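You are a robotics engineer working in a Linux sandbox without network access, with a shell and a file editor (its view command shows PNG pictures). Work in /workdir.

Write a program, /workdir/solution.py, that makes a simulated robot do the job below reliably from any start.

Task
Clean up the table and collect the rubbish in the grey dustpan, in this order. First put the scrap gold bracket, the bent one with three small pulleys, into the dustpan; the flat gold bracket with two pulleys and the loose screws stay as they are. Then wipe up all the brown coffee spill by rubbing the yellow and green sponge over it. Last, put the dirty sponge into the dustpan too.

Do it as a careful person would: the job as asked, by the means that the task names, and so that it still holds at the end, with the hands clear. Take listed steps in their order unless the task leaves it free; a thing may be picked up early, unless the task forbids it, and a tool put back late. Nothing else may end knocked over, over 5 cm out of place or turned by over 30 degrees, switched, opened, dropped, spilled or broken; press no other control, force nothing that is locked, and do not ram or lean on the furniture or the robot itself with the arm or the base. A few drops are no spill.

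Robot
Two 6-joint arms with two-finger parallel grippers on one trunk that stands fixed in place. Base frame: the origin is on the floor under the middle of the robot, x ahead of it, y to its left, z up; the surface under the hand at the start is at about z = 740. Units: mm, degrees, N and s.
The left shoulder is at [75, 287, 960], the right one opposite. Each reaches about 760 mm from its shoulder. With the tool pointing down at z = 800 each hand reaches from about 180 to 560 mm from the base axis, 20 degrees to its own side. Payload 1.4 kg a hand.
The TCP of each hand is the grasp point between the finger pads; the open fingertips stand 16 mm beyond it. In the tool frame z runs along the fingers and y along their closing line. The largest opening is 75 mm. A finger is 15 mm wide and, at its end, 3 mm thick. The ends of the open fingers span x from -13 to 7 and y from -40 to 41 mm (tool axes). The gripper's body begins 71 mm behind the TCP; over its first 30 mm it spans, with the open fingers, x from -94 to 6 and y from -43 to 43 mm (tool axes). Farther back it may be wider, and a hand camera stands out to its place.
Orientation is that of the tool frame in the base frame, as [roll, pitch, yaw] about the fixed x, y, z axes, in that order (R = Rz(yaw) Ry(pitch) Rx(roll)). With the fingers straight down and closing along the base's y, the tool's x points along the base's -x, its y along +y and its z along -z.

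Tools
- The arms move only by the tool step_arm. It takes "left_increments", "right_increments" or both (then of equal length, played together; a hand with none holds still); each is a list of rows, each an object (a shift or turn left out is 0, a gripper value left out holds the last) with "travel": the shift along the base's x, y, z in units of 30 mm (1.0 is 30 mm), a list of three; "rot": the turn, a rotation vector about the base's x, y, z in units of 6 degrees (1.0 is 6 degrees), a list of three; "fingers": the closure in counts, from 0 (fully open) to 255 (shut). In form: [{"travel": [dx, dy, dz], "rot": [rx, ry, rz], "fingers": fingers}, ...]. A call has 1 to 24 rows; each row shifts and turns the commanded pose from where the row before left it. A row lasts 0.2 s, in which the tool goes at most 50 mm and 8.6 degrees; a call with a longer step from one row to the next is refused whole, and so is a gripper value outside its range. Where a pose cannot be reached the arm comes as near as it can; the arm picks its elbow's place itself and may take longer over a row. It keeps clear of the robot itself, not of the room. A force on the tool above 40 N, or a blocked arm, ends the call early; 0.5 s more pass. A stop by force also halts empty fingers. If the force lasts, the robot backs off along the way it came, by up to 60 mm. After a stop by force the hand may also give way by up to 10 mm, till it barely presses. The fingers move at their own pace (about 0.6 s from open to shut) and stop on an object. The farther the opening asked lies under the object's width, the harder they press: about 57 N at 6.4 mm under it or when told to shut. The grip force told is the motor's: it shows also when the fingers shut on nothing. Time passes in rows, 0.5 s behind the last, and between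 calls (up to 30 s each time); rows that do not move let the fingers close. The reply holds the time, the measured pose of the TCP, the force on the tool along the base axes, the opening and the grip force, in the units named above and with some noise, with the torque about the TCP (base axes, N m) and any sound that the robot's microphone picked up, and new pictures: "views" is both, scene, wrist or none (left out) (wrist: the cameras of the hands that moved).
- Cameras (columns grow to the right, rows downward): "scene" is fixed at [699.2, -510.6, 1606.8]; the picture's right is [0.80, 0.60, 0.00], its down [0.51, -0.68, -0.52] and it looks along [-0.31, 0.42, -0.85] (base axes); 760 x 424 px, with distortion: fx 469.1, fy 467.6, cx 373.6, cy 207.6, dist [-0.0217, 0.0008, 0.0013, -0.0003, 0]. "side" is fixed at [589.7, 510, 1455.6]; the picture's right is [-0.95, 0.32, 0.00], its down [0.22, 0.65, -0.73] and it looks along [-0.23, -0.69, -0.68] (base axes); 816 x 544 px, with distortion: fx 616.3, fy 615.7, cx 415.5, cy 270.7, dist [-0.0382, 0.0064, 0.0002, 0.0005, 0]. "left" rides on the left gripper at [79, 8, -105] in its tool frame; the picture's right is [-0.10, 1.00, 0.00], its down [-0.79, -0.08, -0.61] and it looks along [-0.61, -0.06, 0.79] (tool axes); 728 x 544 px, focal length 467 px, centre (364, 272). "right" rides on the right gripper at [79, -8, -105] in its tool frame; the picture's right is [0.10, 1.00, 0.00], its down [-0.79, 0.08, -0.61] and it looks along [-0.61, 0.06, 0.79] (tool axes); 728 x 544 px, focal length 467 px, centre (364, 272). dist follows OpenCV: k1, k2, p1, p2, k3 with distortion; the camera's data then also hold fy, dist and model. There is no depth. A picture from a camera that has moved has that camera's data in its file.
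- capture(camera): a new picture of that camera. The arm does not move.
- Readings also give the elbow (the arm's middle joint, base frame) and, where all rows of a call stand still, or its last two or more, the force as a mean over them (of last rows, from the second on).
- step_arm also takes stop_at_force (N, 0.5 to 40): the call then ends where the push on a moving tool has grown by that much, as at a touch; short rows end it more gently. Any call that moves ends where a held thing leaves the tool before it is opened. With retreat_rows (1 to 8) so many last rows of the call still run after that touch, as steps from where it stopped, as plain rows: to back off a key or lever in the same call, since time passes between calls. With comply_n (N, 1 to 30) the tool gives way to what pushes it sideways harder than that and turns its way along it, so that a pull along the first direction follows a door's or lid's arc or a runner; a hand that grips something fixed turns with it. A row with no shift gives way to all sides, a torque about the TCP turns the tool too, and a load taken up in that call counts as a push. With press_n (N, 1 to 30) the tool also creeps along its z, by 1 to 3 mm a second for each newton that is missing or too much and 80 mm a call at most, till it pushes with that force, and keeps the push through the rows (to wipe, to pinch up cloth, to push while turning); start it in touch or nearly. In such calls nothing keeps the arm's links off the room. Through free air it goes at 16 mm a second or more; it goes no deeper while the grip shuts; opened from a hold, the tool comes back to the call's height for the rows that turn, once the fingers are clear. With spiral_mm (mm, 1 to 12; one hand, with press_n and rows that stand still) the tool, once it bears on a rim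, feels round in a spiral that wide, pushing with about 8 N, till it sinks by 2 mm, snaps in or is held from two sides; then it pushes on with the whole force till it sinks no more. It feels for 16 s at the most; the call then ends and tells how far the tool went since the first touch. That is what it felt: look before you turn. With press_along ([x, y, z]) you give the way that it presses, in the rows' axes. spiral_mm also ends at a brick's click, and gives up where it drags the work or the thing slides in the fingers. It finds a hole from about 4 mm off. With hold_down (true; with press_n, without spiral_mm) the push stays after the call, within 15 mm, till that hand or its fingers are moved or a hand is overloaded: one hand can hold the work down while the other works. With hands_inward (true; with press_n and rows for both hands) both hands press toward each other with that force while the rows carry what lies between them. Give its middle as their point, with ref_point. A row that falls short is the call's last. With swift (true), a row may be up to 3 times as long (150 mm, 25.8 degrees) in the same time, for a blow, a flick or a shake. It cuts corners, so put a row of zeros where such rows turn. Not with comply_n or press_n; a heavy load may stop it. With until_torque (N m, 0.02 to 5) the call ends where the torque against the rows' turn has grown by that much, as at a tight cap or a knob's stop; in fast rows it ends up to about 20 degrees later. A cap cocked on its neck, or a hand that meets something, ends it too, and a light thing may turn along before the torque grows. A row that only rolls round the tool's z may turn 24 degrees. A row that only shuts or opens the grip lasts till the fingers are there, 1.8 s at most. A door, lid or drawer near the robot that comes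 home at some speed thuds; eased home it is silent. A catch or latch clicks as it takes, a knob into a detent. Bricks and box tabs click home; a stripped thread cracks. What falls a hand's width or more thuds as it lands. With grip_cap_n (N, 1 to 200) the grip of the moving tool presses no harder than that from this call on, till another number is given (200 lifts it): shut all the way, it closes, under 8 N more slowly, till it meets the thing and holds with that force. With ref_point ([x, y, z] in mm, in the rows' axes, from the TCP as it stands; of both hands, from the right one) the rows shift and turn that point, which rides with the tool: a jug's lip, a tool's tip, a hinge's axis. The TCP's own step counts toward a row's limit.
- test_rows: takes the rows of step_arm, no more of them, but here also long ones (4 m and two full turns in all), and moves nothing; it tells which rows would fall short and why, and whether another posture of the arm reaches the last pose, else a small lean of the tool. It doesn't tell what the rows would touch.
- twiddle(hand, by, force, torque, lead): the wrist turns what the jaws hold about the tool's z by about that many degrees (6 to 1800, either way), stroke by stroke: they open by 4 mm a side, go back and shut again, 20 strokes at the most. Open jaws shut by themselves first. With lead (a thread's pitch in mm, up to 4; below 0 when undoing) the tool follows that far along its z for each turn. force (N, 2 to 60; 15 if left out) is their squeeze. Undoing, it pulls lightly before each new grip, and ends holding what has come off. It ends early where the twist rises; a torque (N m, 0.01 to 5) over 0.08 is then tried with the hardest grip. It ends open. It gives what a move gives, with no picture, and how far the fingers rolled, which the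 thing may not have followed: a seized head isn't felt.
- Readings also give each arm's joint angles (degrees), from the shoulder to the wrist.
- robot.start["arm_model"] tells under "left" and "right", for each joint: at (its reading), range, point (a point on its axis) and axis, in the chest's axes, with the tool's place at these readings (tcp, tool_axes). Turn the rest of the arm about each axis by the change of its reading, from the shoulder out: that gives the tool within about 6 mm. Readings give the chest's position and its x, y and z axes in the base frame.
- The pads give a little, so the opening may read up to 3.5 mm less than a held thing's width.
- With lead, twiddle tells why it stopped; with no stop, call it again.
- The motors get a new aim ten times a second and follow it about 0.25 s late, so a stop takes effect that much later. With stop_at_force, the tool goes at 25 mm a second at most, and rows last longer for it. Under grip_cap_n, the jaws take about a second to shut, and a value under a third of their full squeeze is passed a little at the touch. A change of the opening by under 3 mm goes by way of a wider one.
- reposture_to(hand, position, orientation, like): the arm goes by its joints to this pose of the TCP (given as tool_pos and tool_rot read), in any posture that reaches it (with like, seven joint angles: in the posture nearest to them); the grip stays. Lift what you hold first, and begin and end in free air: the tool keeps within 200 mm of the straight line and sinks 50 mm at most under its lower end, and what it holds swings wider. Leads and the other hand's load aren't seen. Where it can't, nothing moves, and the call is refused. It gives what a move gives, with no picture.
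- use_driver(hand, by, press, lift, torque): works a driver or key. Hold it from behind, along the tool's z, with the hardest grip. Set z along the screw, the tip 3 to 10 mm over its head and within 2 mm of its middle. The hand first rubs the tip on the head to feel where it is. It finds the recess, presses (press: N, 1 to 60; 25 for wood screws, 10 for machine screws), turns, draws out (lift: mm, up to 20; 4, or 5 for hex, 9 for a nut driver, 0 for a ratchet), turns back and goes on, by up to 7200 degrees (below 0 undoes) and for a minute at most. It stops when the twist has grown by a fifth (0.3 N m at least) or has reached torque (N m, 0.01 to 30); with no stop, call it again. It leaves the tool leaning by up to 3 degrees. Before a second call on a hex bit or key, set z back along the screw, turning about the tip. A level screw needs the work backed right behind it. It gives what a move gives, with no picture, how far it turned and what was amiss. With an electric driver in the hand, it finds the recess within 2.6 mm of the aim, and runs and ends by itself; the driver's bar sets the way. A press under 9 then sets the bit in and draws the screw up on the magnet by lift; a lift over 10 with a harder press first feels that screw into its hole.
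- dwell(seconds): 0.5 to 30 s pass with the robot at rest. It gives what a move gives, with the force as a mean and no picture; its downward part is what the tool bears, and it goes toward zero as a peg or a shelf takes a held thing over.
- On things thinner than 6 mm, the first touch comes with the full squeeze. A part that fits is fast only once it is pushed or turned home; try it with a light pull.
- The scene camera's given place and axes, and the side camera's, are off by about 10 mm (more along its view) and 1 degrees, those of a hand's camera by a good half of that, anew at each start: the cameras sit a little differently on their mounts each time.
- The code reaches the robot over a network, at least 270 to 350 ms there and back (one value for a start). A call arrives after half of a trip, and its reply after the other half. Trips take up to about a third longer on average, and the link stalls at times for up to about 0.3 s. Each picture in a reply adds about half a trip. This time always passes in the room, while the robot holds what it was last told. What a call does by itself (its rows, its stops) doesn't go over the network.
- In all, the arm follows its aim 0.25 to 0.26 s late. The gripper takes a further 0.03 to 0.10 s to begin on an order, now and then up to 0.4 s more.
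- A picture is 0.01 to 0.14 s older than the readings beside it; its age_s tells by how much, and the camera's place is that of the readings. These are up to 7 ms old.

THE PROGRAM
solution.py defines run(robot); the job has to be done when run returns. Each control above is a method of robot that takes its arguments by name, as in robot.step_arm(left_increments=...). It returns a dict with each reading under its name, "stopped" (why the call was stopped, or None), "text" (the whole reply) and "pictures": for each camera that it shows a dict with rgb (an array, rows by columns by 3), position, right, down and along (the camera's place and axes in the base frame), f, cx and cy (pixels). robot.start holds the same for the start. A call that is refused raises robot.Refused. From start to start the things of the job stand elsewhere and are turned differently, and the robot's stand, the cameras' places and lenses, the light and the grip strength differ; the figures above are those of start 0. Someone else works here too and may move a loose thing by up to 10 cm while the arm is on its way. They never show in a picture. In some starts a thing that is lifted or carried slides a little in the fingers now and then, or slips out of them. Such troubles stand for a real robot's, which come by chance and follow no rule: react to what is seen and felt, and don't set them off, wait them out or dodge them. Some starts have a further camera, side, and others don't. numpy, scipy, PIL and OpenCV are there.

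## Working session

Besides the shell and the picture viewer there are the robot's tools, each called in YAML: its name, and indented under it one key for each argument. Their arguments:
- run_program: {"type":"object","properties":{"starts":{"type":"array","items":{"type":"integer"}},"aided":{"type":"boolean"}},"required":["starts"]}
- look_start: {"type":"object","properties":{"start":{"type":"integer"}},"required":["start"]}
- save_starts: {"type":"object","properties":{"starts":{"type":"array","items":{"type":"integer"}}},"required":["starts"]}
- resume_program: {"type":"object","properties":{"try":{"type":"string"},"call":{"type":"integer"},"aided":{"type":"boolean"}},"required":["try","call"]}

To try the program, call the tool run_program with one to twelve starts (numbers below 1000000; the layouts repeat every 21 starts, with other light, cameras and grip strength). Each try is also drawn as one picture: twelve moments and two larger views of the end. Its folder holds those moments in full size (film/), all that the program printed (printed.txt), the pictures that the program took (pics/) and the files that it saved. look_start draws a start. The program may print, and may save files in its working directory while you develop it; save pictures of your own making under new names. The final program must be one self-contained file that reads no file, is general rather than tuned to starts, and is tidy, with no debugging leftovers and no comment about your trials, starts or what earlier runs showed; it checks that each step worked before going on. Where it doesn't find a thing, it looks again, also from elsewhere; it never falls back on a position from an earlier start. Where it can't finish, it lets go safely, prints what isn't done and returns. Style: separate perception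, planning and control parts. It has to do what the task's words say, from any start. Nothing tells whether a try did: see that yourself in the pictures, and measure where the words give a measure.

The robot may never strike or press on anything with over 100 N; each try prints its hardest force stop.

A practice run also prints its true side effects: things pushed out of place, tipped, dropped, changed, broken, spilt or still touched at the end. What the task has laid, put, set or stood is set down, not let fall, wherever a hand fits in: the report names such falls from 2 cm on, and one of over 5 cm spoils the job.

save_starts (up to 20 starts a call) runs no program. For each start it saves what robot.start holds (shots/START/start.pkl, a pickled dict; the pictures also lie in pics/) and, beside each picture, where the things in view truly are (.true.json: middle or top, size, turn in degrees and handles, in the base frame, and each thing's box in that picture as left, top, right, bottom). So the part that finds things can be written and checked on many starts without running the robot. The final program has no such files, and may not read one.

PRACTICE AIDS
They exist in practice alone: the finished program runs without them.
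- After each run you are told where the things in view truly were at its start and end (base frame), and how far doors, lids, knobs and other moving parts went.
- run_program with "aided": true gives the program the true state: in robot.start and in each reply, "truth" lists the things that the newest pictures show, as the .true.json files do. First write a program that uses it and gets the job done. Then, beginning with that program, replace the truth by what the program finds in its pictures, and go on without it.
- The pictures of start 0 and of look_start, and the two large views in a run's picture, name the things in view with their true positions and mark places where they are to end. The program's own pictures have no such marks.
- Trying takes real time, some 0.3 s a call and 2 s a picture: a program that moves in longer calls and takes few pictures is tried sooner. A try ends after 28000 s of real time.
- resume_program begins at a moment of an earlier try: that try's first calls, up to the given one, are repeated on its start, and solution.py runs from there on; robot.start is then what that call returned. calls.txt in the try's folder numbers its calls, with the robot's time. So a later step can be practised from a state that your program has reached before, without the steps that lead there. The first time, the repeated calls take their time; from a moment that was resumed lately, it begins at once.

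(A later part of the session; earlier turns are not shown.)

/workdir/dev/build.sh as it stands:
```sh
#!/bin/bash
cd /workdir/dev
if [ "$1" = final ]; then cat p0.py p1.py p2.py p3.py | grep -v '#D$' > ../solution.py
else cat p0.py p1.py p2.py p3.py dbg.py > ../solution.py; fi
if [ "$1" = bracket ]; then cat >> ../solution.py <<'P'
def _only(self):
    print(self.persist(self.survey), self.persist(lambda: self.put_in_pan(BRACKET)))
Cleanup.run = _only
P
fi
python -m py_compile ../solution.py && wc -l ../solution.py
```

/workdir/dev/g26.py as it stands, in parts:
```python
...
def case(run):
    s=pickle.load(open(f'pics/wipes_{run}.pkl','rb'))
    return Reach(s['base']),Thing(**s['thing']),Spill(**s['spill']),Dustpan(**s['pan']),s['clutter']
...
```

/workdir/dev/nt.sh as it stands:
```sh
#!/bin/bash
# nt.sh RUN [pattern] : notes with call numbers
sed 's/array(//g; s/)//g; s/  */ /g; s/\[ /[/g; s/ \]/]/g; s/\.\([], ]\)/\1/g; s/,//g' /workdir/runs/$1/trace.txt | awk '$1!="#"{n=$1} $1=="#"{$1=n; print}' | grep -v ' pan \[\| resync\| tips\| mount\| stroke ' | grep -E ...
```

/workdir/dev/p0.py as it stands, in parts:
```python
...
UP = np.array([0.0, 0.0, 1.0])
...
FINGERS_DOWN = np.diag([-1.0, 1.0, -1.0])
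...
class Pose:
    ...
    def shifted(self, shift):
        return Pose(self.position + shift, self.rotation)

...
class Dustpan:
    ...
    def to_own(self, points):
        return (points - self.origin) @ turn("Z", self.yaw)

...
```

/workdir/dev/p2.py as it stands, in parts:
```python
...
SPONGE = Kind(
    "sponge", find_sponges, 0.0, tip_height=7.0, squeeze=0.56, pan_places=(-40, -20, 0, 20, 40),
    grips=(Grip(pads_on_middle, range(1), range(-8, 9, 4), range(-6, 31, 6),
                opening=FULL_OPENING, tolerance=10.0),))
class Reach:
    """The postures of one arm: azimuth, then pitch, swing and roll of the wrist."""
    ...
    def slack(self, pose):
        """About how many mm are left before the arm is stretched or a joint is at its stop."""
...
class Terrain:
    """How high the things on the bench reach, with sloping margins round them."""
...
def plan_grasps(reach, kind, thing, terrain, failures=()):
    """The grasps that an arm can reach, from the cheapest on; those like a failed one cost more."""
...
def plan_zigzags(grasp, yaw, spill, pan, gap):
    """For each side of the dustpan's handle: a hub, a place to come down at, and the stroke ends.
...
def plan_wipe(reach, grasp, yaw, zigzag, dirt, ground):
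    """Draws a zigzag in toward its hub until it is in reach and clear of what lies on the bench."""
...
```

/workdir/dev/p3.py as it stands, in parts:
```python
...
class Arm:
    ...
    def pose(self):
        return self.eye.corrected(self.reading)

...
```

```bash
cd /workdir/dev; sed -n 1,330p p3.py
```

```text
# --------------------------------------------------------------------------------------------------
# Control
# --------------------------------------------------------------------------------------------------

class Trouble(Exception):
    """A step went wrong in a way that another attempt may mend."""


# A fit that breaks down on a poor picture is a setback like any other.
SETBACKS = (Trouble, ArithmeticError, ValueError, cv2.error)


class Arm:
    """One arm's readings, the pose that it was last told, and its simple moves."""

    def __init__(self, robot, side):
        self.robot, self.side, self.reply = robot, side, robot.start
        joints = robot.start["arm_model"][side]["point"]
        self.shoulder = at_height(joints[0], joints[1][2]) + robot.start["chest position"]
        self.command = self.reading
        self.eye = HandEye(self._shot(), self.shoulder)
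        self.grasp = None

    def read(self, name):
        return np.asarray(self.reply[f"{self.side}_{name}"], float)

    @property
    def reach(self):
        return Reach(self.shoulder + self.eye.shift)

    @property
    def reading(self):
        return Pose(self.read("tool_pos"), turn("xyz", self.read("tool_rot")))

    @property
    def pose(self):
        return self.eye.corrected(self.reading)

    @property
    def aim(self):
        return self.eye.corrected(self.command)

    @property
    def opening(self):
        return float(self.read("width"))

    def feels_load(self):
        return self.opening > 3 and self.read("grip_force") > 2.5

    def sees_load(self):
        view = self.look()
        between = self.pose.to_base(combinations([-25, 35], [-15, 15], [0, 25]))
        share = np.mean((view.gold() | view.green())[view.silhouette(between) > 0])
        check(self.grasp.kind.name, None, f"held {share:.2f} w {self.opening}", view, self)  #D
        return share > 0.05 and self.read("grip_force") > 2.5

    def parts(self):
        """Convex parts that enclose the arm and its hand."""
        frame = self.reach.rotation(*self.reach.posture(self.pose)[:2])
        wrist = self.pose.to_base(WRIST) + WRIST_MOTORS @ frame.T
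        links = ([self.reach.base, self.read("elbow")], [self.read("elbow"), wrist[0]], wrist)
        cube = combinations(*[[-45, 45]] * 3) @ frame.T
        return ([self.pose.to_base(part) for part in hand_parts(self.opening)]
                + [np.vstack([joint + cube for joint in link]) for link in links])

    def _shot(self):
        pictures = self.reply.get("pictures") or self.robot.capture(camera=self.side)["pictures"]
        return Shot(pictures[self.side], self.reading, self.opening)

    def _settle(self):
        """Makes the pose that is read the commanded one, after a call that fell short."""
        self.command = self.reading
        with suppress(self.robot.Refused):
            self.reply = self.robot.reposture_to(
                hand=self.side, position=self.read("tool_pos").tolist(),
                orientation=self.read("tool_rot").tolist(), like=self.read("joint angles").tolist())

    def _send(self, rows, **options):
        """Plays rows and tells whether all of them were carried out."""
        try:
            self.reply = self.robot.step_arm(**{f"{self.side}_increments": rows}, **options)
            stopped = self.reply["stopped"]
        except self.robot.Refused as refusal:
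            stopped = str(refusal)
        trace(self, rows, options)  #D
        if not stopped and "out of reach" not in self.reply["text"]:
            return True
        self._settle()
        # The robot reports a loss also when a thing merely settles between the fingers.
        if stopped and ("left the tool" not in stopped or self.grasp and not self.feels_load()):
            raise Trouble(f"the {self.side} arm was stopped: {stopped}")
        return False

    def follow(self, poses, stride=35.0, opening=None):
        """Goes through the poses and tells whether it got to the last."""
        fingers = {} if opening is None else {"fingers": closure(opening)}
        steps = plan_rows(self.command, [self.eye.as_read(pose) for pose in poses], stride)
        for first in range(0, len(steps), ROWS_PER_CALL):
            rows = []
            for step in steps[first:first + ROWS_PER_CALL]:
                shift, rotation = self.command.way_to(step)
                rows.append({"travel": (shift / 30).tolist(), "rot": (rotation / 6).tolist(),
                             **fingers})
                self.command = step
            if not self._send(rows):
                return False
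        return True

    def nudge(self, shift, stride=12.0):
        return self.follow([self.aim.shifted(shift)], stride)

    def set_fingers(self, opening):
        for _ in range(3):
            if self._send([{"fingers": closure(opening)}, {}, {}, {}], grip_cap_n=GRIP_FORCE):
                break

    def pinch(self, opening):
        """Closes the fingers gently from that opening, with their lower tip on the bench."""
        sink = -self.pose.tip_rise(PINCH_STEP)
        rows = [{"travel": (sink / 30).tolist(), "fingers": closure(width)}
                for width in np.arange(opening, 0, -PINCH_STEP)]
        self.command = self.command.shifted(len(rows) * sink)
        self._send(rows, grip_cap_n=PINCH_FORCE)

    def shoot(self):
        self._send([{}], views="wrist")
        return self._shot()

    def look(self):
        return self.eye.view(self.shoot())

    def travel(self, goal, terrain, opening=FULL_OPENING):
        """Goes to a pose, or to as near over it as is safe, and arrives there from above."""
        if self.grasp:
            body, opening = np.vstack([hand_points(self.opening), self.grasp.load()]), None
        else:
            body = hand_points(max(self.opening, opening))
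        for _ in range(3):
            if self.follow(plan_travel(self.reach, self.aim, goal, body, terrain), opening=opening):
                break
        if apart(self.pose.position, goal.position) > 30:
            raise Trouble(f"the {self.side} arm did not get where it was sent")

    def lower(self, goal, direction):
        """Feels down a line through the goal till the hand rests; gives its height over it."""
        slope, lost = direction / -direction[2], 0.0
        height = self.pose.position[2] - goal.position[2]
        for _ in range(30):
            step = np.clip(height / 5, 6, 15)
            astray = goal.position - height * slope - self.pose.position
            slanting = np.clip(height - PLUMB_STRETCH, 0, step)
            onward = (slanting * slope + 0.7 * astray * (slanting > 0)) * LEVEL
            if not self.nudge(onward - step * UP, stride=8.0) and not self.grasp:
                raise Trouble(f"the {self.side} arm is at the end of its reach")
            before, height = height, self.pose.position[2] - goal.position[2]
            lost = lost + step - (before - height) if before - height < step / 2 else 0.0
            lag = self.pose.position[2] - self.aim.position[2]
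            if lost > 7 and lag > np.interp(height, [8, 20], [11, 26]):
                self.nudge((lost - 3) * UP)
                return height
            if height < -25:
                break
        raise Trouble(f"the {self.side} hand did not meet the bench")

    def rise(self, height):
        """Lifts the hand by a little, however much the joints stick."""
        z = self.pose.position[2] + height
        self.nudge((z - self.aim.position[2]) * UP)
        for _ in range(6):
            missing = z - self.pose.position[2]
            if missing < 1.5:
                break
            self.nudge(max(missing, 4.0) * UP)

    def withdraw(self):
        """Backs the open hand out along its fingers, or lifts what it holds straight up."""
        for _ in range(3):
            missing = TABLE_Z + LIFT_HEIGHT - self.pose.position[2]
            if missing < 5:
                break
            lag = max(self.pose.position[2] - self.aim.position[2], 0)
            freed = self.aim.shifted((lag + 8) * UP)
            way = [freed.shifted(rise * UP) if self.grasp else freed.drawn_back(rise)
                   for rise in np.linspace(0, missing, 4)]
            if self.follow([self.reach.drawn_in(pose) for pose in way], stride=14.0):
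                break

    def shake_off(self):
        """Lifts the open hand a little, and shakes it for as long as a thing clings to a finger."""
        before, space = self.look(), self.pose.to_base(combinations([-40, 50], [-50, 50], [0, 35]))
        shaking_z = self.pose.position[2] + 4
        self.rise(10.0)
        axis = self.reading.rotation[:, 2]
        rows = [{"rot": (axis * angle / 6).tolist()} for angle in (12, *[-24, 24] * 9, -12, 0)]
        for _ in range(30):
            after = self.look()
            if not rides_along(before, after, space):
                return
            self.nudge((shaking_z - self.aim.position[2]) * UP)
            self._send(rows, swift=True)
            before = after

    def let_go(self):
        grasp, self.grasp = self.grasp, None
        self.set_fingers(grasp.grip.opening)
        if grasp.kind.may_cling:
            self.shake_off()
        self.withdraw()


def closure(opening):
    return int(round(255 * np.clip(1 - opening / FULL_OPENING, 0, 1)))


class Cleanup:
    """The job, step by step, with what is known of the bench."""

    def __init__(self, robot):
        self.robot = robot
        self.arms = [Arm(robot, side) for side in ("left", "right")]
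        self.camera_shifts = {name: np.zeros(3) for name in ("side", "scene")
                              if name in robot.start["pictures"]}
        self.clutter = np.zeros(BENCH.shape, bool)
        self.pan = None
        self.spill = None
        self.things = {}
        self.failed_grasps = []
        self.wiping_passes = 0

    # ---- Looking and getting about

    def other(self, arm):
        return self.arms[1 - self.arms.index(arm)]

    def arm_near(self, place):
        return min(self.arms, key=lambda arm: apart(arm.reach.base, place))

    def terrain(self, without=None, with_handle=True, avoided=False):
        things = [thing for kind, thing in self.things.items() if kind is not without]
        return Terrain(self.pan, self.clutter | avoided, things, with_handle)

    def rest(self, arm):
        pose = plan_rest(arm.reach)
        if np.linalg.norm(arm.pose.position - pose.position) > 30:
            arm.travel(pose, self.terrain())

    def send(self, arm, pose, opening=FULL_OPENING):
        if not self.other(arm).grasp:
            self.rest(self.other(arm))
        arm.travel(pose, self.terrain(), opening)

    def shoot(self, arm, place, distance, aside=0.0, rolls=(0,)):
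        self.send(arm, plan_look(arm.reach, arm.eye.mount, place, distance, aside, rolls))
        return arm.shoot()

    def look_at(self, arm, place, distance=250.0):
        return arm.eye.view(self.shoot(arm, place, distance, rolls=(0, -45, 45, -80, 80)))

    def fixed_view(self, name):
        picture = self.robot.capture(camera=name)["pictures"][name]
        view = View(picture, self.camera_shifts[name] + picture["position"], picture_axes(picture))
        view.hide([part for arm in self.arms for part in arm.parts()], 2)
        return view

    def fixed_views(self):
        return map(self.fixed_view, self.camera_shifts)

    def clear_views(self):
        """The fixed cameras' views with both arms out of the way."""
        for arm in self.arms:
            self.rest(arm)
        return list(self.fixed_views())

    def searching_views(self):
        """Ever more laborious looks: by the fixed cameras, then by the hands from many places."""
        yield from self.fixed_views()
        yield from self.clear_views()
        for arm in self.arms[::-1]:
            for x, share in ((420, 0.1), (420, 1.0), (600, 1.2), (620, 0.3)):
                if not arm.grasp:
                    yield self.look_at(arm, np.array([x, share * arm.reach.base[1], TABLE_Z]), 420)

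    def search(self, find):
        return (found for view in self.searching_views() for found in find(view))

    def recognise(self, kind, view, lenience=0.0):
        return [thing for thing in kind.find(view) if thing.size[1] > kind.least_width - lenience]

    def map_clutter(self, view, thing):
        parts = [*self.pan.parts(margin=15), widened(self.spill.outline, 20),
                 replace(thing, size=np.add(thing.size, [6, 4, 0])).points()]
        clutter, seen = find_clutter(view, parts)
        near = seen & (apart(BENCH.xy, view.origin) < 1.7 * (view.origin[2] - TABLE_Z))
        self.clutter[near] = clutter[near]

    def note_pan(self, views):
        """Takes the dustpan's place from these views; what lies in it goes along."""
        for pan in find_dustpans(*views):
            before, self.pan = self.pan, pan
            for thing in self.things.values():
                if before.holds(thing.centre):
                    thing.centre = self.pan.to_base(before.to_own(thing.centre))
        check("pan", self.pan)  #D

    def pan_is_in_place(self):
        """Tells whether the dustpan is seen where it stood; if not, it is looked for anew."""
        if any(PanMatcher(view).confirms(self.pan) for view in self.fixed_views()):
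            return True
        print("PAN DOUBT"); note("PAN DOUBT")  #D
        self.note_pan(self.clear_views())
        return False

    def align_fixed_cameras(self):
        """Makes them agree on the spill's place; one that does not see it is used no more."""
        centres = [follow_spill(view, self.spill) for view in self.clear_views()]
        shifts = {name: self.camera_shifts[name] + self.spill.centre - centre
                  for name, centre in zip(self.camera_shifts, centres) if centre is not None}
        self.camera_shifts = shifts or self.camera_shifts

    def survey(self):
        """Finds the dustpan and the spill, and makes all the cameras agree on the spill's place."""
        self.pan = next(self.search(find_dustpans), None)
        self.spill = self.spill or next(self.search(find_spills), None)
        if self.pan is None or self.spill is None:
            raise Trouble(f"the {'dustpan' if self.spill else 'spill'} was not found")
        for arm in self.arms:
            looks = ((370, 0.3), (370, -0.3), (290, 0.0), (220, 0.0))
            shots = [self.shoot(arm, self.spill.centre, *look) for look in looks]
            arm.eye.seat_camera(shots)
            if not arm.eye.level(shots, self.spill):
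```

```bash
cd /workdir/dev; sed -n 330,640p p3.py; cat g26.py
```

```text
            if not arm.eye.level(shots, self.spill):
                self.spill = None
                raise Trouble(f"the {arm.side} hand's camera did not see the spill")
            self.spill = complete_spill(arm.eye.view(shots[-1]), self.spill)
        self.align_fixed_cameras()
        self.note_pan(self.clear_views())

    # ---- Picking up and setting down

    def best_grasp(self, arm, kind, thing, plan_uses):
        grasps = plan_grasps(arm.reach, kind, thing, self.terrain(without=kind), self.failed_grasps)
        return choose_grasp(grasps, lambda grasp: plan_uses(arm, grasp))

    def examine(self, arm, kind, place, lenience=0.0):
        """Looks closely at a thing and at what lies round it."""
        for _ in range(3):
            view = self.look_at(arm, place)
            thing = nearest(self.recognise(kind, view, lenience), place)
            if thing is None:
                return None
            if thing.whole and apart(thing.centre, place) < 45:
                break
            place = thing.centre
        self.map_clutter(view, thing)
        self.things[kind] = thing
        check(kind.name, thing, "examine", view)  #D
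        return thing

    def locate(self, kind, arm=None):
        """Finds a thing and measures it with the given hand's camera, or with the nearer hand's."""
        for rough in self.search(lambda view: self.recognise(kind, view, lenience=3.0)):
            check(kind.name, rough, "rough")  #D
            looker = arm or self.arm_near(rough.centre)
            thing = self.examine(looker, kind, rough.centre)
            if thing:
                return looker, thing
        raise Trouble(f"the {kind.name} was not found")

    def resight(self, arm, grasp, doubt):
        """Moves a grasp to where its thing now appears, given the doubt in the hand's height."""
        view, last = arm.look(), grasp.thing
        if not self.pan.holds(last.centre):
            view.hide(self.pan.parts_before(last.centre, view.origin), 2)
            if view.share_in_sight(last) < 0.45:
                check(grasp.kind.name, last, "blind", view)  #D
                return grasp
        seen = nearest(grasp.kind.find(view, last), last.centre)
        check(grasp.kind.name, seen, "servo", view)  #D
        offset = seen.centre - last.centre if seen else np.full(3, np.inf)
        twist = skew(seen.yaw, last.yaw) if seen else 0.0
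        if np.linalg.norm(offset) > 30 or abs(offset[2]) > 6 * doubt or abs(twist) > 15:
            raise Trouble(f"the {grasp.kind.name} is no longer where it was seen")
        # Its apparent size tells its distance, which is weighed against the hand's height.
        ray = (seen.centre - view.origin) / np.linalg.norm(seen.centre - view.origin)
        offset -= ray * offset[2] * ray[2] / (ray[2] ** 2 + (doubt / RANGE_DOUBT) ** 2)
        arm.eye.sag += offset[2]
        note("offset", offset, twist)  #D
        return grasp.moved(last.centre + offset, last.yaw + twist)

    def straddle(self, arm, grasp):
        """Sets the open fingertips on the bench on both sides of a thing; gives the thing."""
        kind, hover = grasp.kind, grasp.thing.size[2] + HOVER_CLEARANCE
        self.send(arm, grasp.pose.drawn_back(hover + 22), grasp.grip.opening)
        lead = np.zeros(3)
        for attempt in range(4):
            arm.follow([grasp.pose.drawn_back(hover)], stride=12.0)
            grasp = self.resight(arm, grasp, doubt=7.0)
            touching = grasp.pose.drawn_back(-kind.tip_height).shifted(lead)
            height = arm.lower(touching, touching.rotation[:, 2])
            note("touch", height, arm.eye.sag)  #D
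            if height + arm.eye.sag > 17:
                raise Trouble(f"the fingers met something on their way down to the {kind.name}")
            arm.eye.sag += height
            grasp = self.resight(arm, grasp, doubt=1.2)
            miss = (grasp.pose.position - arm.pose.position) * LEVEL
            note("miss", miss @ turn("Z", grasp.thing.yaw))  #D
            along = miss - arm.pose.centring_shift(arm.pose.position + miss)
            if np.linalg.norm(along) < grasp.grip.tolerance + attempt / 2:
                return grasp.thing
            lead = lead + miss / 2
            arm.withdraw()
        raise Trouble(f"the fingers could not be set beside the {kind.name}")

    def pick_up(self, arm, grasp):
        show_grasp(self, arm, grasp)  #D
        kind, thing = grasp.kind, self.straddle(arm, grasp)
        if kind.tip_height:
            arm.rise(kind.tip_height)
        else:
            arm.pinch(grasp.grip.opening)
        arm.set_fingers(grasp.squeezed)
        centre = thing.centre - arm.pose.centring_shift(thing.centre)
        arm.grasp = replace(grasp, pose=arm.pose, thing=replace(thing, centre=centre))
        if not arm.feels_load():
            arm.let_go()
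            raise Trouble(f"the fingers missed the {kind.name}")
        self.things.pop(kind, None)
        arm.withdraw()
        self.check_load(arm)

    def check_load(self, arm):
        if not arm.sees_load():
            name = arm.grasp.kind.name
            if arm.feels_load():
                self.put_back(arm)
            else:
                arm.let_go()
            raise Trouble(f"the {name} is not in the hand")

    def carry(self, arm, plan_uses):
        """Brings the held thing over the best place for it."""
        spots = plan_uses(arm, arm.grasp)
        if not spots:
            self.put_back(arm)
            raise Trouble("no free place is within reach")
        show_grasp(self, arm, spots[0])  #D
        self.send(arm, spots[0].pose)
        self.check_load(arm)
        return spots[0]

    def set_down(self, arm, spot):
        height = arm.lower(spot.pose, -UP)
        note("set down", height)  #D
        if height > 25:
            raise Trouble(f"the {spot.kind.name} met something on its way down")
        self.things[spot.kind] = spot.thing
        arm.rise(3.0)
        arm.let_go()

    def put_back(self, arm):
        self.send(arm, arm.grasp.pose)
        self.set_down(arm, arm.grasp)

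    # ---- What can be done with a grasp

    def spots_in_pan(self, arm, grasp):
        places = pan_places(self.pan, grasp.kind)
        return plan_set_downs(arm.reach, grasp, places, self.terrain(without=grasp.kind))

    def spots_to_pass_on(self, arm, grasp):
        """Free, dry places between the arms, where the other hand can take the thing."""
        terrain = self.terrain(without=grasp.kind)
        wet = BENCH.filled(self.spill.outline) & (len(self.spill.dirt) > 0)
        places = free_places(self.terrain(without=grasp.kind, avoided=wet), self.spill.centre)
        taker = self.other(arm)
        spots = [replace(spot, cost=spot.cost + taking.cost)
                 for spot in plan_set_downs(arm.reach, grasp, places, terrain)
                 for taking in plan_grasps(taker.reach, spot.kind, spot.thing, terrain)[:1]]
        return sorted(spots, key=lambda spot: spot.cost)

    def spots_aside(self, arm, grasp):
        """Places that leave the other hand room to look at the spill."""
        place = self.spill.centre + [0, np.copysign(240, arm.shoulder[1]), 0]
        return plan_set_downs(arm.reach, grasp, place[None], self.terrain())

    def wipes(self, arm, grasp):
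        gap = HANDLE_GAPS[min(self.wiping_passes, len(HANDLE_GAPS) - 1)]
        ground = self.terrain(without=SPONGE, with_handle=False)
        return plan_wipes(arm.reach, grasp, self.spill, self.pan, gap, ground)

    def take(self, kind, plan_uses):
        """Gets a thing into a hand that can make that use of it, passing it on if need be."""
        holder = next((arm for arm in self.arms if arm.grasp), None)
        for _ in range(3):
            if holder and plan_uses(holder, holder.grasp):
                return holder
            if holder:
                self.set_down(holder, self.carry(holder, self.spots_to_pass_on))
            looker, thing = self.locate(kind, holder and self.other(holder))
            self.pan_is_in_place()
            for uses in (plan_uses, self.spots_to_pass_on):
                options = [(arm, self.best_grasp(arm, kind, thing, uses)) for arm in self.arms]
                options = [(arm, grasp) for arm, grasp in options if grasp]
                if options:
                    break
            else:
                raise Trouble(f"the {kind.name} is out of reach")
            holder, grasp = min(options, key=lambda pair: pair[1].cost)
            if holder is not looker:
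                thing = self.examine(holder, kind, thing.centre) or thing
                grasp = self.best_grasp(holder, kind, thing, uses) or grasp
            try:
                self.pick_up(holder, grasp)
            except Trouble:
                self.failed_grasps.append(grasp)
                raise
        raise Trouble(f"no way was found to hold the {kind.name}")

    # ---- The steps of the job

    def lies_in_pan(self, kind):
        self.pan_is_in_place()
        place = self.things[kind].centre
        thing = self.examine(self.arm_near(place), kind, place, lenience=5.0)
        return thing is not None and self.pan.holds(thing.centre)

    def put_in_pan(self, kind):
        arm = self.take(kind, self.spots_in_pan)
        spot = self.carry(arm, self.spots_in_pan)
        if not self.pan_is_in_place():
            spot = self.carry(arm, self.spots_in_pan)
        self.set_down(arm, spot)
        if not self.lies_in_pan(kind):
            raise Trouble(f"the {kind.name} is not seen in the dustpan")

    def rub(self, arm, wipe, rounds=3):
        """Rubs through the stroke ends, aiming beyond each by what the hand fell short of it."""
        self.send(arm, wipe.entry)
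        self.check_load(arm)
        height = arm.lower(wipe.entry, -UP)
        note("rub touch", height)  #D
        if abs(height) > 14:
            self.put_back(arm)
            raise Trouble("the sponge has shifted in the fingers")
        ends, press = wipe.stroke_ends, (height - WIPE_DEPTH) * UP
        leads = np.tile(press, (len(ends.position), 1))
        try:
            for index in list(range(len(leads))) * rounds:
                arm.follow([ends[index].shifted(leads[index])], stride=20.0)
                leads[index] += 0.9 * (ends[index].position - arm.pose.position) * LEVEL
                leads[index, :2] = leads[index, :2].clip(-28, 28)
                note("stroke", index, arm.pose.position - ends[index].position)  #D
        finally:
            arm.follow([wipe.entry.shifted(height * UP)], stride=20.0)
        arm.withdraw()

    def stains(self, arm):
        """What a hand's camera still finds of the spill, from more sides if some is hidden."""
        found = []
        for aside in (0.0, 0.35, -0.35):
            view = arm.eye.view(self.shoot(arm, self.spill.centre, 260, aside))
            view.hide(self.pan.parts(margin=4) + self.other(arm).parts(), 2)
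            stains, in_sight = find_stains(view, self.spill)
            show_stains(view, self.spill, stains, in_sight)  #D
            found.append(stains[::1 + len(stains) // 300])
            if in_sight > 0.97:
                break
        return np.vstack(found)

    def wipe(self):
        arm = self.take(SPONGE, self.wipes)
        wipe = self.wipes(arm, arm.grasp)[0]
        note("wipe", wipe.cost, "entry", wipe.entry.position, wipe.stroke_ends.position[:, :2].ravel(), arm.reach.posture(wipe.entry))  #D
        self.rub(arm, wipe)
        self.wiping_passes += 1
        self.carry(arm, self.spots_aside)
        self.pan_is_in_place()
        self.spill.dirt = self.stains(self.other(arm))
        if len(self.spill.dirt):
            stained = BENCH.filled(flat_hull(self.spill.dirt))
            self.clutter &= ~grown(stained, 6 * self.wiping_passes)
            raise Trouble("some coffee is left on the table")

    def recover(self):
        """Frees the hands after trouble; what is still held stays held."""
        for arm in self.arms:
            if arm.grasp and not arm.feels_load():
                lifted = arm.pose.position[2] > arm.grasp.pose.position[2] + 15
                if not (lifted and arm.sees_load()):
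                    arm.let_go()
            arm.withdraw()
            if not arm.grasp:
                arm.eye.sag = 0.0

    def persist(self, step):
        """Tries a step until it works; gives the last trouble if it never does."""
        trouble = None
        for _ in range(ATTEMPTS):
            try:
                if trouble:
                    self.recover()
                step()
                return None
            except SETBACKS as setback:
                trouble = setback
                if not isinstance(setback, Trouble): traceback.print_exc()  #D
                print("TROUBLE", trouble); note("TROUBLE", trouble)  #D
        return trouble

    def clear_hands(self):
        for arm in self.arms:
            if arm.grasp:
                self.put_back(arm)
            self.rest(arm)

    def run(self):
        steps = [("survey the bench", self.survey),
                 ("put the bent bracket into the dustpan", lambda: self.put_in_pan(BRACKET)),
                 ("wipe up the coffee", self.wipe),
                 ("put the sponge into the dustpan", lambda: self.put_in_pan(SPONGE))]
        for index, (_, step) in enumerate(steps):
            trouble = self.persist(step)
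            if trouble:
                print(f"Not done: {'; '.join(name for name, _ in steps[index:])} ({trouble}).")
                break
        else:
            print("Done: the bracket and the sponge lie in the dustpan and the coffee is wiped up.")
        final_look(self)  #D
        trouble = self.persist(self.clear_hands)
        if trouble:
            print(f"Not done: clear the hands ({trouble}).")


def run(robot):
    Cleanup(robot).run()
from lib import *
import sys
def case(run):
    s=pickle.load(open(f'pics/wipes_{run}.pkl','rb'))
    return Reach(s['base']),Thing(**s['thing']),Spill(**s['spill']),Dustpan(**s['pan']),s['clutter']
if __name__=='__main__':
    reach,th,sp,pan,cl=case('055_start98'); ground=Terrain(pan,cl,with_handle=False); print(reach.base)
    G=plan_grasps(reach,SPONGE,th,Terrain(pan,cl))
    for g in G[:40]:
        a=Rotation.from_matrix(g.pose.rotation @ FINGERS_DOWN).as_euler('ZXY', degrees=True)
        if abs(a[1])>1: continue
        out=[]
        for d in range(-180,180,15):
            yaw=g.thing.yaw+d
            for k,z in enumerate(plan_zigzags(g,yaw,sp,pan,18)):
                w=plan_wipe(reach,g,yaw,z,sp.dirt,ground)
                if w: out.append((round(w.cost),round((a[0]+d+180)%360-180),np.int32(pan.to_own(z[0])[:2]).tolist(),round(reach.slack(w.stroke_ends.shifted(-12*UP)).min())))
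        print(a,round(g.cost,1),sorted(out)[:5])
```

```bash
cd /workdir/dev; ./build.sh; cat lib.py | head -30; cat > g27.py <<'E'
from g26 import *
for run in ('055_start98','045_start77'):
    reach,th,sp,pan,cl=case(run); ground=Terrain(pan,cl,with_handle=False)
    print(run,'pan',pan,'spill',sp.centre, 'sponge',th.centre,th.yaw)
    for base in (reach.base, reach.base*[1,-1,1]):
        r=Reach(base)
        t=replace(th,centre=th.centre*[1,np.sign(base[1]),1]*[1,0.6,1])
        G=plan_grasps(r,SPONGE,t,Terrain(pan,cl*False))
        print(' base',base,len(G))
        for g in G[:40]:
            a=Rotation.from_matrix(g.pose.rotation @ FINGERS_DOWN).as_euler('ZXY', degrees=True)
            if abs(a[1])>1: continue
            out=[]
            for d in range(-180,180,15):
                yaw=g.thing.yaw+d
                for k,z in enumerate(plan_zigzags(g,yaw,sp,pan,18)):
                    w=plan_wipe(r,g,yaw,z,sp.dirt,ground)
                    if w: out.append((round(w.cost),round((a[0]+d+180)%360-180),np.int32(pan.to_own(z[0])[:2]).tolist(),round(r.slack(w.stroke_ends.shifted(-12*UP)).min())))
            print('  ',a.round(),round(g.cost,1),sorted(out)[:3])
E
python g27.py; ls /workdir; ls /workdir/tries 2>/dev/null | tail -5
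```

```text
1878 ../solution.py
import os
def note(*a):
    if os.environ.get('V'): print('  #',*a)
exec(''.join(open(f'/workdir/dev/p{i}.py').read() for i in range(4)))
from mont import load,mont
import pickle,glob,time
np.set_printoptions(precision=1,suppress=True,linewidth=200)
def loadlog(run):
    L=pickle.load(open(f'/workdir/runs/{run}/log.pkl','rb'))
    for _,o in L:
        for c in o['pictures'].values(): c['rgb']=cv2.imdecode(c['rgb'],1)
    return L
def shot(o,h): return Shot(o['pictures'][h],Pose(np.array(o[h+'_tool_pos']),turn('xyz',o[h+'_tool_rot'])),o[h+'_width'])
055_start98 pan Dustpan(origin=array([ 423.8, -186.6,  740. ]), yaw=np.float64(265.8635115764066)) spill [451.3 -28.1 740. ] sponge [456.9 218.7 756. ] 59.75792421813988
 base [ 62.3 322.  960.1] 69
   [60.  0. -6.] 0.0 [(137, 75, [-215, 16], 14), (147, 60, [-224, 16], 17), (162, 45, [-231, 16], 13)]
   [-120.    0.   -6.] 0.0 [(137, 75, [-215, 16], 14), (147, 60, [-224, 16], 17), (162, 45, [-231, 16], 13)]
   [60.  0.  0.] 0.3 [(121, 75, [-210, 16], 19), (139, 60, [-219, 16], 15), (169, 45, [-227, 16], 5)]
   [ 60.   0. -12.] 0.3 [(155, 60, [-229, 16], 17), (156, 75, [-220, 16], 8), (161, 45, [-235, 16], 20)]
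   [-120.    0.    0.] 0.3 [(121, 75, [-210, 16], 19), (139, 60, [-219, 16], 15), (169, 45, [-227, 16], 5)]
   [-120.    0.  -12.] 0.3 [(155, 60, [-229, 16], 17), (156, 75, [-220, 16], 8), (161, 45, [-235, 16], 20)]
   [60.  0.  6.] 1.2 [(107, 75, [-205, 16], 23), (131, 60, [-215, 16], 13), (165, 45, [-223, 16], 3)]
   [ 60.   0. -18.] 1.2 [(163, 60, [-233, 16], 17), (164, 45, [-238, 16], 27), (170, -90, [-238, 16], 49)]
   [-120.    0.    6.] 1.2 [(107, 75, [-205, 16], 23), (131, 60, [-215, 16], 13), (165, 45, [-223, 16], 3)]
   [-120.    0.  -18.] 1.2 [(163, 60, [-233, 16], 17), (164, 45, [-238, 16], 27), (170, -90, [-238, 16], 49)]
   [ 60.   0. -24.] 2.6 [(123, -90, [-212, 16], 52), (128, -105, [-216, 16], 36), (129, -75, [-219, 16], 62)]
   [-120.    0.  -24.] 2.6 [(123, -90, [-212, 16], 52), (128, -105, [-216, 16], 36), (129, -75, [-219, 16], 62)]
   [ 60.   0. -30.] 4.6 [(115, -90, [-208, 16], 64), (120, -105, [-212, 16], 41), (122, -75, [-216, 16], 79)]
 base [  62.3 -322.   960.1] 34
   [ 60.   0. -12.] 164.3 [(186, 135, [-160, -76], 62), (186, 150, [-160, -70], 25), (192, 75, [-160, -77], 64)]
   [60.  0.  0.] 164.4 [(174, 150, [-160, -60], 38), (184, 135, [-160, -68], 51), (204, 120, [-160, -73], 51)]
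   [60.  0. -6.] 164.8 [(180, 150, [-160, -65], 32), (184, 135, [-160, -72], 56), (192, 120, [-160, -76], 56)]
   [ 60.   0. -18.] 165.2 [(165, 75, [-224, 16], 9), (165, 90, [-219, 16], 8), (182, 60, [-233, 16], 4)]
   [ 60.   0. -24.] 166.6 [(169, 0, [-160, -53], 60), (174, -15, [-160, -57], 57), (176, 15, [-160, -60], 61)]
   [ 60.   0. -30.] 168.6 [(163, 0, [-160, -49], 56), (168, -15, [-160, -53], 52), (172, -30, [-160, -60], 49)]
   [60.  0.  6.] 171.4 [(166, 150, [-160, -56], 44), (188, 135, [-160, -64], 45)]
045_start77 pan Dustpan(origin=array([ 433.7, -231.6,  740. ]), yaw=np.float64(273.01606099929154)) spill [470.7 -33.8 740. ] sponge [474.6 210.4 756. ] 60.319428985594
 base [ 80.6 313.9 960.1] 69
   [-120.    0.   -6.] 0.0 [(97, 75, [-219, 47], 2), (98, 60, [-228, 47], 6), (113, 45, [-233, 47], 5)]
   [60.  0. -6.] 0.0 [(97, 75, [-219, 47], 2), (98, 60, [-228, 47], 6), (113, 45, [-233, 47], 5)]
   [60.  0.  0.] 0.3 [(83, 75, [-214, 47], 6), (93, 60, [-223, 47], 6), (111, 45, [-230, 47], 4)]
   [ 60.   0. -12.] 0.3 [(77, 0, [-195, 55], 2), (93, 15, [-195, 61], 2), (97, -15, [-195, 65], 3)]
   [-120.    0.    0.] 0.3 [(83, 75, [-214, 47], 6), (93, 60, [-223, 47], 6), (111, 45, [-230, 47], 4)]
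   [-120.    0.  -12.] 0.3 [(77, 0, [-195, 55], 2), (93, 15, [-195, 61], 2), (97, -15, [-195, 65], 3)]
   [60.  0.  6.] 1.2 [(71, 75, [-209, 47], 11), (91, 60, [-219, 47], 4), (113, 45, [-226, 47], 2)]
   [ 60.   0. -18.] 1.2 [(70, 0, [-195, 59], 4), (78, 15, [-195, 66], 2), (87, -15, [-195, 69], 3)]
   [-120.    0.    6.] 1.2 [(71, 75, [-209, 47], 11), (91, 60, [-219, 47], 4), (113, 45, [-226, 47], 2)]
   [-120.    0.  -18.] 1.2 [(70, 0, [-195, 59], 4), (78, 15, [-195, 66], 2), (87, -15, [-195, 69], 3)]
   [ 60.   0. -24.] 2.6 [(60, -90, [-211, 47], 41), (62, -75, [-216, 47], 51), (66, -105, [-219, 47], 25)]
   [-120.    0.  -24.] 2.6 [(60, -90, [-211, 47], 41), (62, -75, [-216, 47], 51), (66, -105, [-219, 47], 25)]
   [ 60.   0. -30.] 4.6 [(55, -90, [-207, 47], 54), (57, -75, [-213, 47], 69), (61, -105, [-215, 47], 31)]
 base [  80.6 -313.9  960.1] 34
   [60.  0. -6.] 164.0 [(66, 0, [-195, 50], 11), (76, 90, [-209, 47], 13), (80, 105, [-216, 47], 10)]
   [60.  0.  0.] 164.3 [(92, 120, [-220, 47], 4), (98, 135, [-228, 47], 8), (100, 150, [-232, 47], 20)]
   [ 60.   0. -12.] 164.3 [(46, 0, [-195, 55], 32), (60, 15, [-195, 61], 29), (64, 90, [-214, 47], 27)]
   [ 60.   0. -18.] 165.7 [(50, 0, [-195, 59], 49), (60, 15, [-195, 66], 49), (63, -15, [-195, 69], 32)]
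   [60.  0.  6.] 168.3 [(84, 135, [-224, 47], 12), (90, 150, [-230, 47], 27), (218, -75, [-288, 47], 2)]
   [ 60.   0. -24.] 168.9 [(91, -30, [-231, 47], 29), (95, -45, [-228, 47], 10), (105, -15, [-231, 47], 50)]
   [ 60.   0. -30.] 172.8 [(84, -45, [-224, 47], 13), (86, -30, [-228, 47], 39), (120, -15, [-238, 47], 59)]
__pycache__
dev
pics
runs
shots
solution.py
start0
```

```bash
cd /workdir/dev; ls ../runs | tail -40 | tr '\n' ' '; ./nt.sh 055_start98 'wipe|pan |PAN|stain|TROUBLE' 260 | tail -40
```

```text
053_start20005 053_start20013 053_start20016 054_start20002 054_start20005 055_start100 055_start101 055_start102 055_start103 055_start104 055_start105 055_start106 055_start107 055_start96 055_start97 055_start98 055_start99 056_start106 057_start108 057_start109 057_start110 057_start111 057_start112 057_start113 057_start114 057_start115 057_start116 057_start117 057_start118 057_start119 058_start113 059_start113 060_start113 060_start20000 060_start20021 060_start20042 060_start20063 060_start20084 060_start20105 060_start20126 22 pan ([423.9 -186.3 740] 266 0 True
99 wipe 105.25 entry [457.3 62.8 767.4] [429.2 15.2 479 11.6 425.7 15.5 475.5 11.9 422.1 15.7 471.9 12.2] [-26 1.5 -5.7 101]
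137 stains 108 0.21
139 stains 584 0.26
141 stains 330 0.55
141 TROUBLE some coffee is left on the table
141 wipe 159.61 entry [396.7 107.9 767.4] [384.7 -57.5 386.2 -37.4 385 -53.3 386.7 -30.7 385 -54.5 387.2 -24] [-41 1.5 5.7 -109.1]
181 stains 19 0.21
183 stains 609 0.27
185 stains 145 0.54
185 TROUBLE some coffee is left on the table
185 wipe 162.03 entry [406.7 107.2 767.4] [395.1 -53.3 395.9 -42.4 394.8 -56.7 396.3 -35.7 394.7 -58.4 396.8 -29] [-40.1 1.6 5.7 -110]
226 stains 8 0.21
228 stains 575 0.27
230 stains 4 0.53
230 TROUBLE some coffee is left on the table
230 wipe 50.62 entry [486.1 60.7 767.4] [478.4 -46.3 482.3 -39.6 478.6 -43.8 480.4 -37.5 478.6 -42.9 480 -38.9] [-24.7 1.4 -5.7 99.7]
268 stains 0 0.21
270 stains 0 0.27
272 stains 0 0.53
340 final stains 0 0.25
```

```bash
cd /workdir/dev; cat mock.py | head -220
```

```text
"""python mock.py START[:event,event] ... ; events: slipB slipS slipW slipP moveB moveS movePan noside nosponge film"""
import sys,os,time,traceback,numpy as np,cv2
from mont import load
from pan import truthof
src=open('/workdir/solution.py').read(); import tempfile; os.chdir(tempfile.mkdtemp(prefix='mock'))
import types; S=types.ModuleType('S'); sys.modules['S']=S; exec(compile(src,'/workdir/solution.py','exec'),S.__dict__)
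from S import *
np.set_printoptions(precision=0,suppress=True)
class Mock:
    class Refused(Exception): pass
    def __init__(s,i,ev):
        st=s.st=load(i); s.ev=set(ev); s.n=0; s.hits=0; s.rng=np.random.default_rng(i)
        tp,tb,ts=(truthof(i,n) for n in('dustpan','three pulley bracket','sponge'))
        s.pan=Dustpan(at_height(tp['centre'],740),tp['yaw']); c=st['pictures']['scene']; v=View(c,c['position'],picture_axes(c))
        c=st['pictures'].get('side',c); v=View(c,c['position'],picture_axes(c)); sp=find_spills(v)[0]; off=(sp.centre-[462,18,740]+25)%50-25
        g=Grid(sp.centre[:2]-80,sp.centre[:2]+80,2.0).points().reshape(-1,3); s.dirt=np.array([p for p in g if cv2.pointPolygonTest(np.float32(sp.outline[:,:2]),(float(p[0]),float(p[1])),False)>0])-off
        s.T={'B':Thing(np.array(tb['centre'],float),tb['yaw']-16,(52,24,27),True,bracket_shape((0,0))),'S':Thing(np.array(ts['centre'],float),find_sponges(v)[0].yaw,SPONGE_SIZE)}
        s.flat=Thing(sp.centre-off+[168,92,5],90,(60,13,10))
        if 'nosponge' in ev: s.T['S'].centre[1]=1500
        s.cmd={h:Pose(np.array(st[h+'_tool_pos']),turn('xyz',st[h+'_tool_rot'])) for h in('left','right')}; s.pose=dict(s.cmd); s.w={h:75. for h in s.cmd}; s.ask=dict(s.w); s.held={}
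        s.mount={h:(s.cmd[h].to_tool(np.array(st['pictures'][h]['position'])),s.cmd[h].rotation.T@picture_axes(st['pictures'][h])) for h in s.cmd}
        s.reach={h:Reach(at_height(st['arm_model'][h]['point'][0],st['arm_model'][h]['point'][1][2])+st['chest position']) for h in s.cmd}
        s.start=dict(st,**s.reply([n for n in st['pictures'] if not(n=='side' and 'noside' in ev)]))
    def render(s,n):
        c=dict(s.st['pictures'][n])
        if n in s.cmd:
            p=s.pose[n]; A=p.rotation@s.mount[n][1]; c.update(position=p.position+p.rotation@s.mount[n][0],right=A[:,0],down=A[:,1],along=A[:,2])
        v=View.__new__(View); v.origin,v.axes=np.array(c['position']),picture_axes(c); v.focal=np.array([c['f'],c.get('fy',c['f'])]); v.middle=np.array([c['cx'],c['cy']])-.5; v.radial=np.array(c.get('dist',(0,0)))[:2]
        im=np.full(c['rgb'].shape,180,np.uint8); v.visible=np.zeros(im.shape[:2],np.uint8)
        def draw(P,col):
            if ((P-v.origin)@v.axes[:,2]).max()>20: im[v.silhouette(P)>0]=col
        for p,u in zip(s.dirt,v.project(s.dirt).clip(-99,2000)): cv2.circle(im,(int(u[0]),int(u[1])),int(np.clip(2/max(v.pixel_size(p),.1),1,20)),(90,45,12),-1)
        for P,col in zip(s.pan.parts(),((110,116,124),(110,116,124),(45,46,49))): draw(P,col)
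        draw(s.flat.points(),(150,135,70))
        for k,t in s.T.items():
            P=t.points(); [draw(q,(170,155,60) if k=='S' else (150,135,70)) for q in t.parts() or [P]]
            if k=='S': draw(P[1::2],(35,80,50))
        if n in s.cmd:
            for sd in(-1,1): draw(s.pose[n].to_base(finger_points(s.w[n],sd)),(30,30,30))
        c['rgb']=im; return c
    def reply(s,views=(),stopped=None,text=''):
        o={'t':0,'left_ft_force':[0,0,0],'right_ft_force':[0,0,0],'stopped':stopped,'text':text,'pictures':{n:s.render(n) for n in views}}
        for h,p in s.pose.items():
            o.update({h+'_tool_pos':p.position.tolist(),h+'_tool_rot':Rotation.from_matrix(p.rotation).as_euler('xyz',degrees=True).tolist(),h+'_width':s.w[h],h+'_grip_force':10. if h in s.held or s.ask[h]==0 else 0.,h+'_elbow':s.st[h+'_elbow'],h+'_joint angles':[0]*7})
        return o
    def capture(s,camera): s.n+=1; return {'pictures':{camera:s.render(camera)}}
    def reposture_to(s,hand,position,orientation,like): s.cmd[hand]=Pose(np.array(position),turn('xyz',orientation)); return s.reply()
    def once(s,e):
        if e in s.ev: s.ev.remove(e); return True
    def drop(s,h):
        k=s.held.pop(h)[0]; t=s.T[k]; s.fall=getattr(s,'fall',{}); s.fall[k]=int(t.centre[2]-740-t.size[2]/2); t.centre[2]=740+t.size[2]/2; s.w[h]=s.ask[h]
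        if k=='B' and s.fall[k]>20: t.shape=bracket_shape(BRACKET_RESTS[s.rng.integers(4)])
    def step_arm(s,views=None,grip_cap_n=None,swift=False,**k):
        if swift: print("  shake")
        (key,rows),=k.items(); h=key.split('_')[0]; s.n+=1; assert 1<=len(rows)<=24; assert s.n<2500
        for r in rows:
            d,w=np.array(r.get('travel',[0,0,0]))*30,np.array(r.get('rot',[0,0,0]))*6.
            assert np.linalg.norm(d)<=50 and np.linalg.norm(w)<=8.6*(3 if swift else 1)
            c=Pose(s.cmd[h].position+d,turn_by(w)@s.cmd[h].rotation)
            if s.reach[h].slack(c)<-10: print('  oor',h,c.position,s.reach[h].posture(c)); return s.reply(text='out of reach')
            s.cmd[h]=c; p=c.shifted(UP*np.clip(s.pose[h].position[2]-c.position[2],-6,6)); body=hand_points(s.w[h])
            if h in s.held: body=np.vstack([body,s.held[h][2]])
            P=p.to_base(body); p=s.pose[h]=p.shifted(UP*max(0,740-P[:,2].min())); P=p.to_base(hand_points(s.w[h]))
            if (s.pan.heights(P)-4>P[:,2]-740).any(): s.hits+=1; note('PANHIT',p.position,hand_points(s.w[h])[np.argmax(s.pan.heights(P)-P[:,2])],(s.pan.heights(P)+740-P[:,2]).max())
            if 'fingers' in r:
                assert isinstance(r['fingers'],int); a=s.ask[h]=75*(1-r['fingers']/255)
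                if h in s.held and a>s.w[h]+8: s.drop(h)
                if h not in s.held:
                    for n,t in s.T.items():
                        if np.linalg.norm(t.centre-p.position)<42 and a<38 and a<s.w[h]-2: s.held[h]=(n,p.to_tool(t.centre),p.to_tool(t.points()),heading(t.yaw)@p.rotation)
                s.w[h]=max(a,24) if h in s.held else a
            if h=='right' and p.position[2]<880 and s.once('panNear'): s.pan.origin[1]+=100
            for n,t in s.T.items():
                if h not in s.held and np.linalg.norm(t.centre-p.position)<75 and s.once('move'+n): t.centre[:2]+=[-60,-20] if n=='B' else [20,80]; t.yaw+=20
            if h in s.held:
                n,cen,_,ax=s.held[h]; t=s.T[n]; t.centre=p.position+p.rotation@cen; ax=p.rotation@ax; t.yaw=np.degrees(np.arctan2(ax[1],ax[0]))
                low=t.centre[2]<759
                if n=='S' and low and np.linalg.norm(d[:2])>3: s.dirt=s.dirt[(t.inside(s.dirt)<(40 if 'film' in s.ev else 4))]; s.rubbed=1
                if not low and getattr(s,'rubbed',0) and t.centre[2]>790: s.once('film')
                if n=='B' and t.centre[2]>800 and s.once('movePan'): s.pan.origin[:2]+=[10,-80]
                if (t.centre[2]>790 and s.once('slip'+n)) or (n=='S' and low and len(s.dirt)<300 and s.once('slipW')) or (n=='S' and s.pan.holds(t.centre) and s.once('slipP')) or (n=='B' and s.pan.holds(t.centre) and s.once('slipQ')):
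                    s.drop(h); s.cmd[h]=p; return s.reply(stopped='the held thing left the tool')
        return s.reply([h] if views else ())
for a in sys.argv[1:]:
    i,_,ev=a.partition(':'); m=Mock(int(i),ev.split(',')); t0=time.time(); print('==',a)
    try: run(m)
    except Exception: traceback.print_exc(limit=-3)
    print('  calls',m.n,'dirt',len(m.dirt),{k:m.pan.to_own(t.centre)[:2] for k,t in m.T.items()}.__repr__().replace('array',''),'fall',getattr(m,'fall',0),'panhits',m.hits,'unused',m.ev-{''},'%.0fs'%(time.time()-t0))
```

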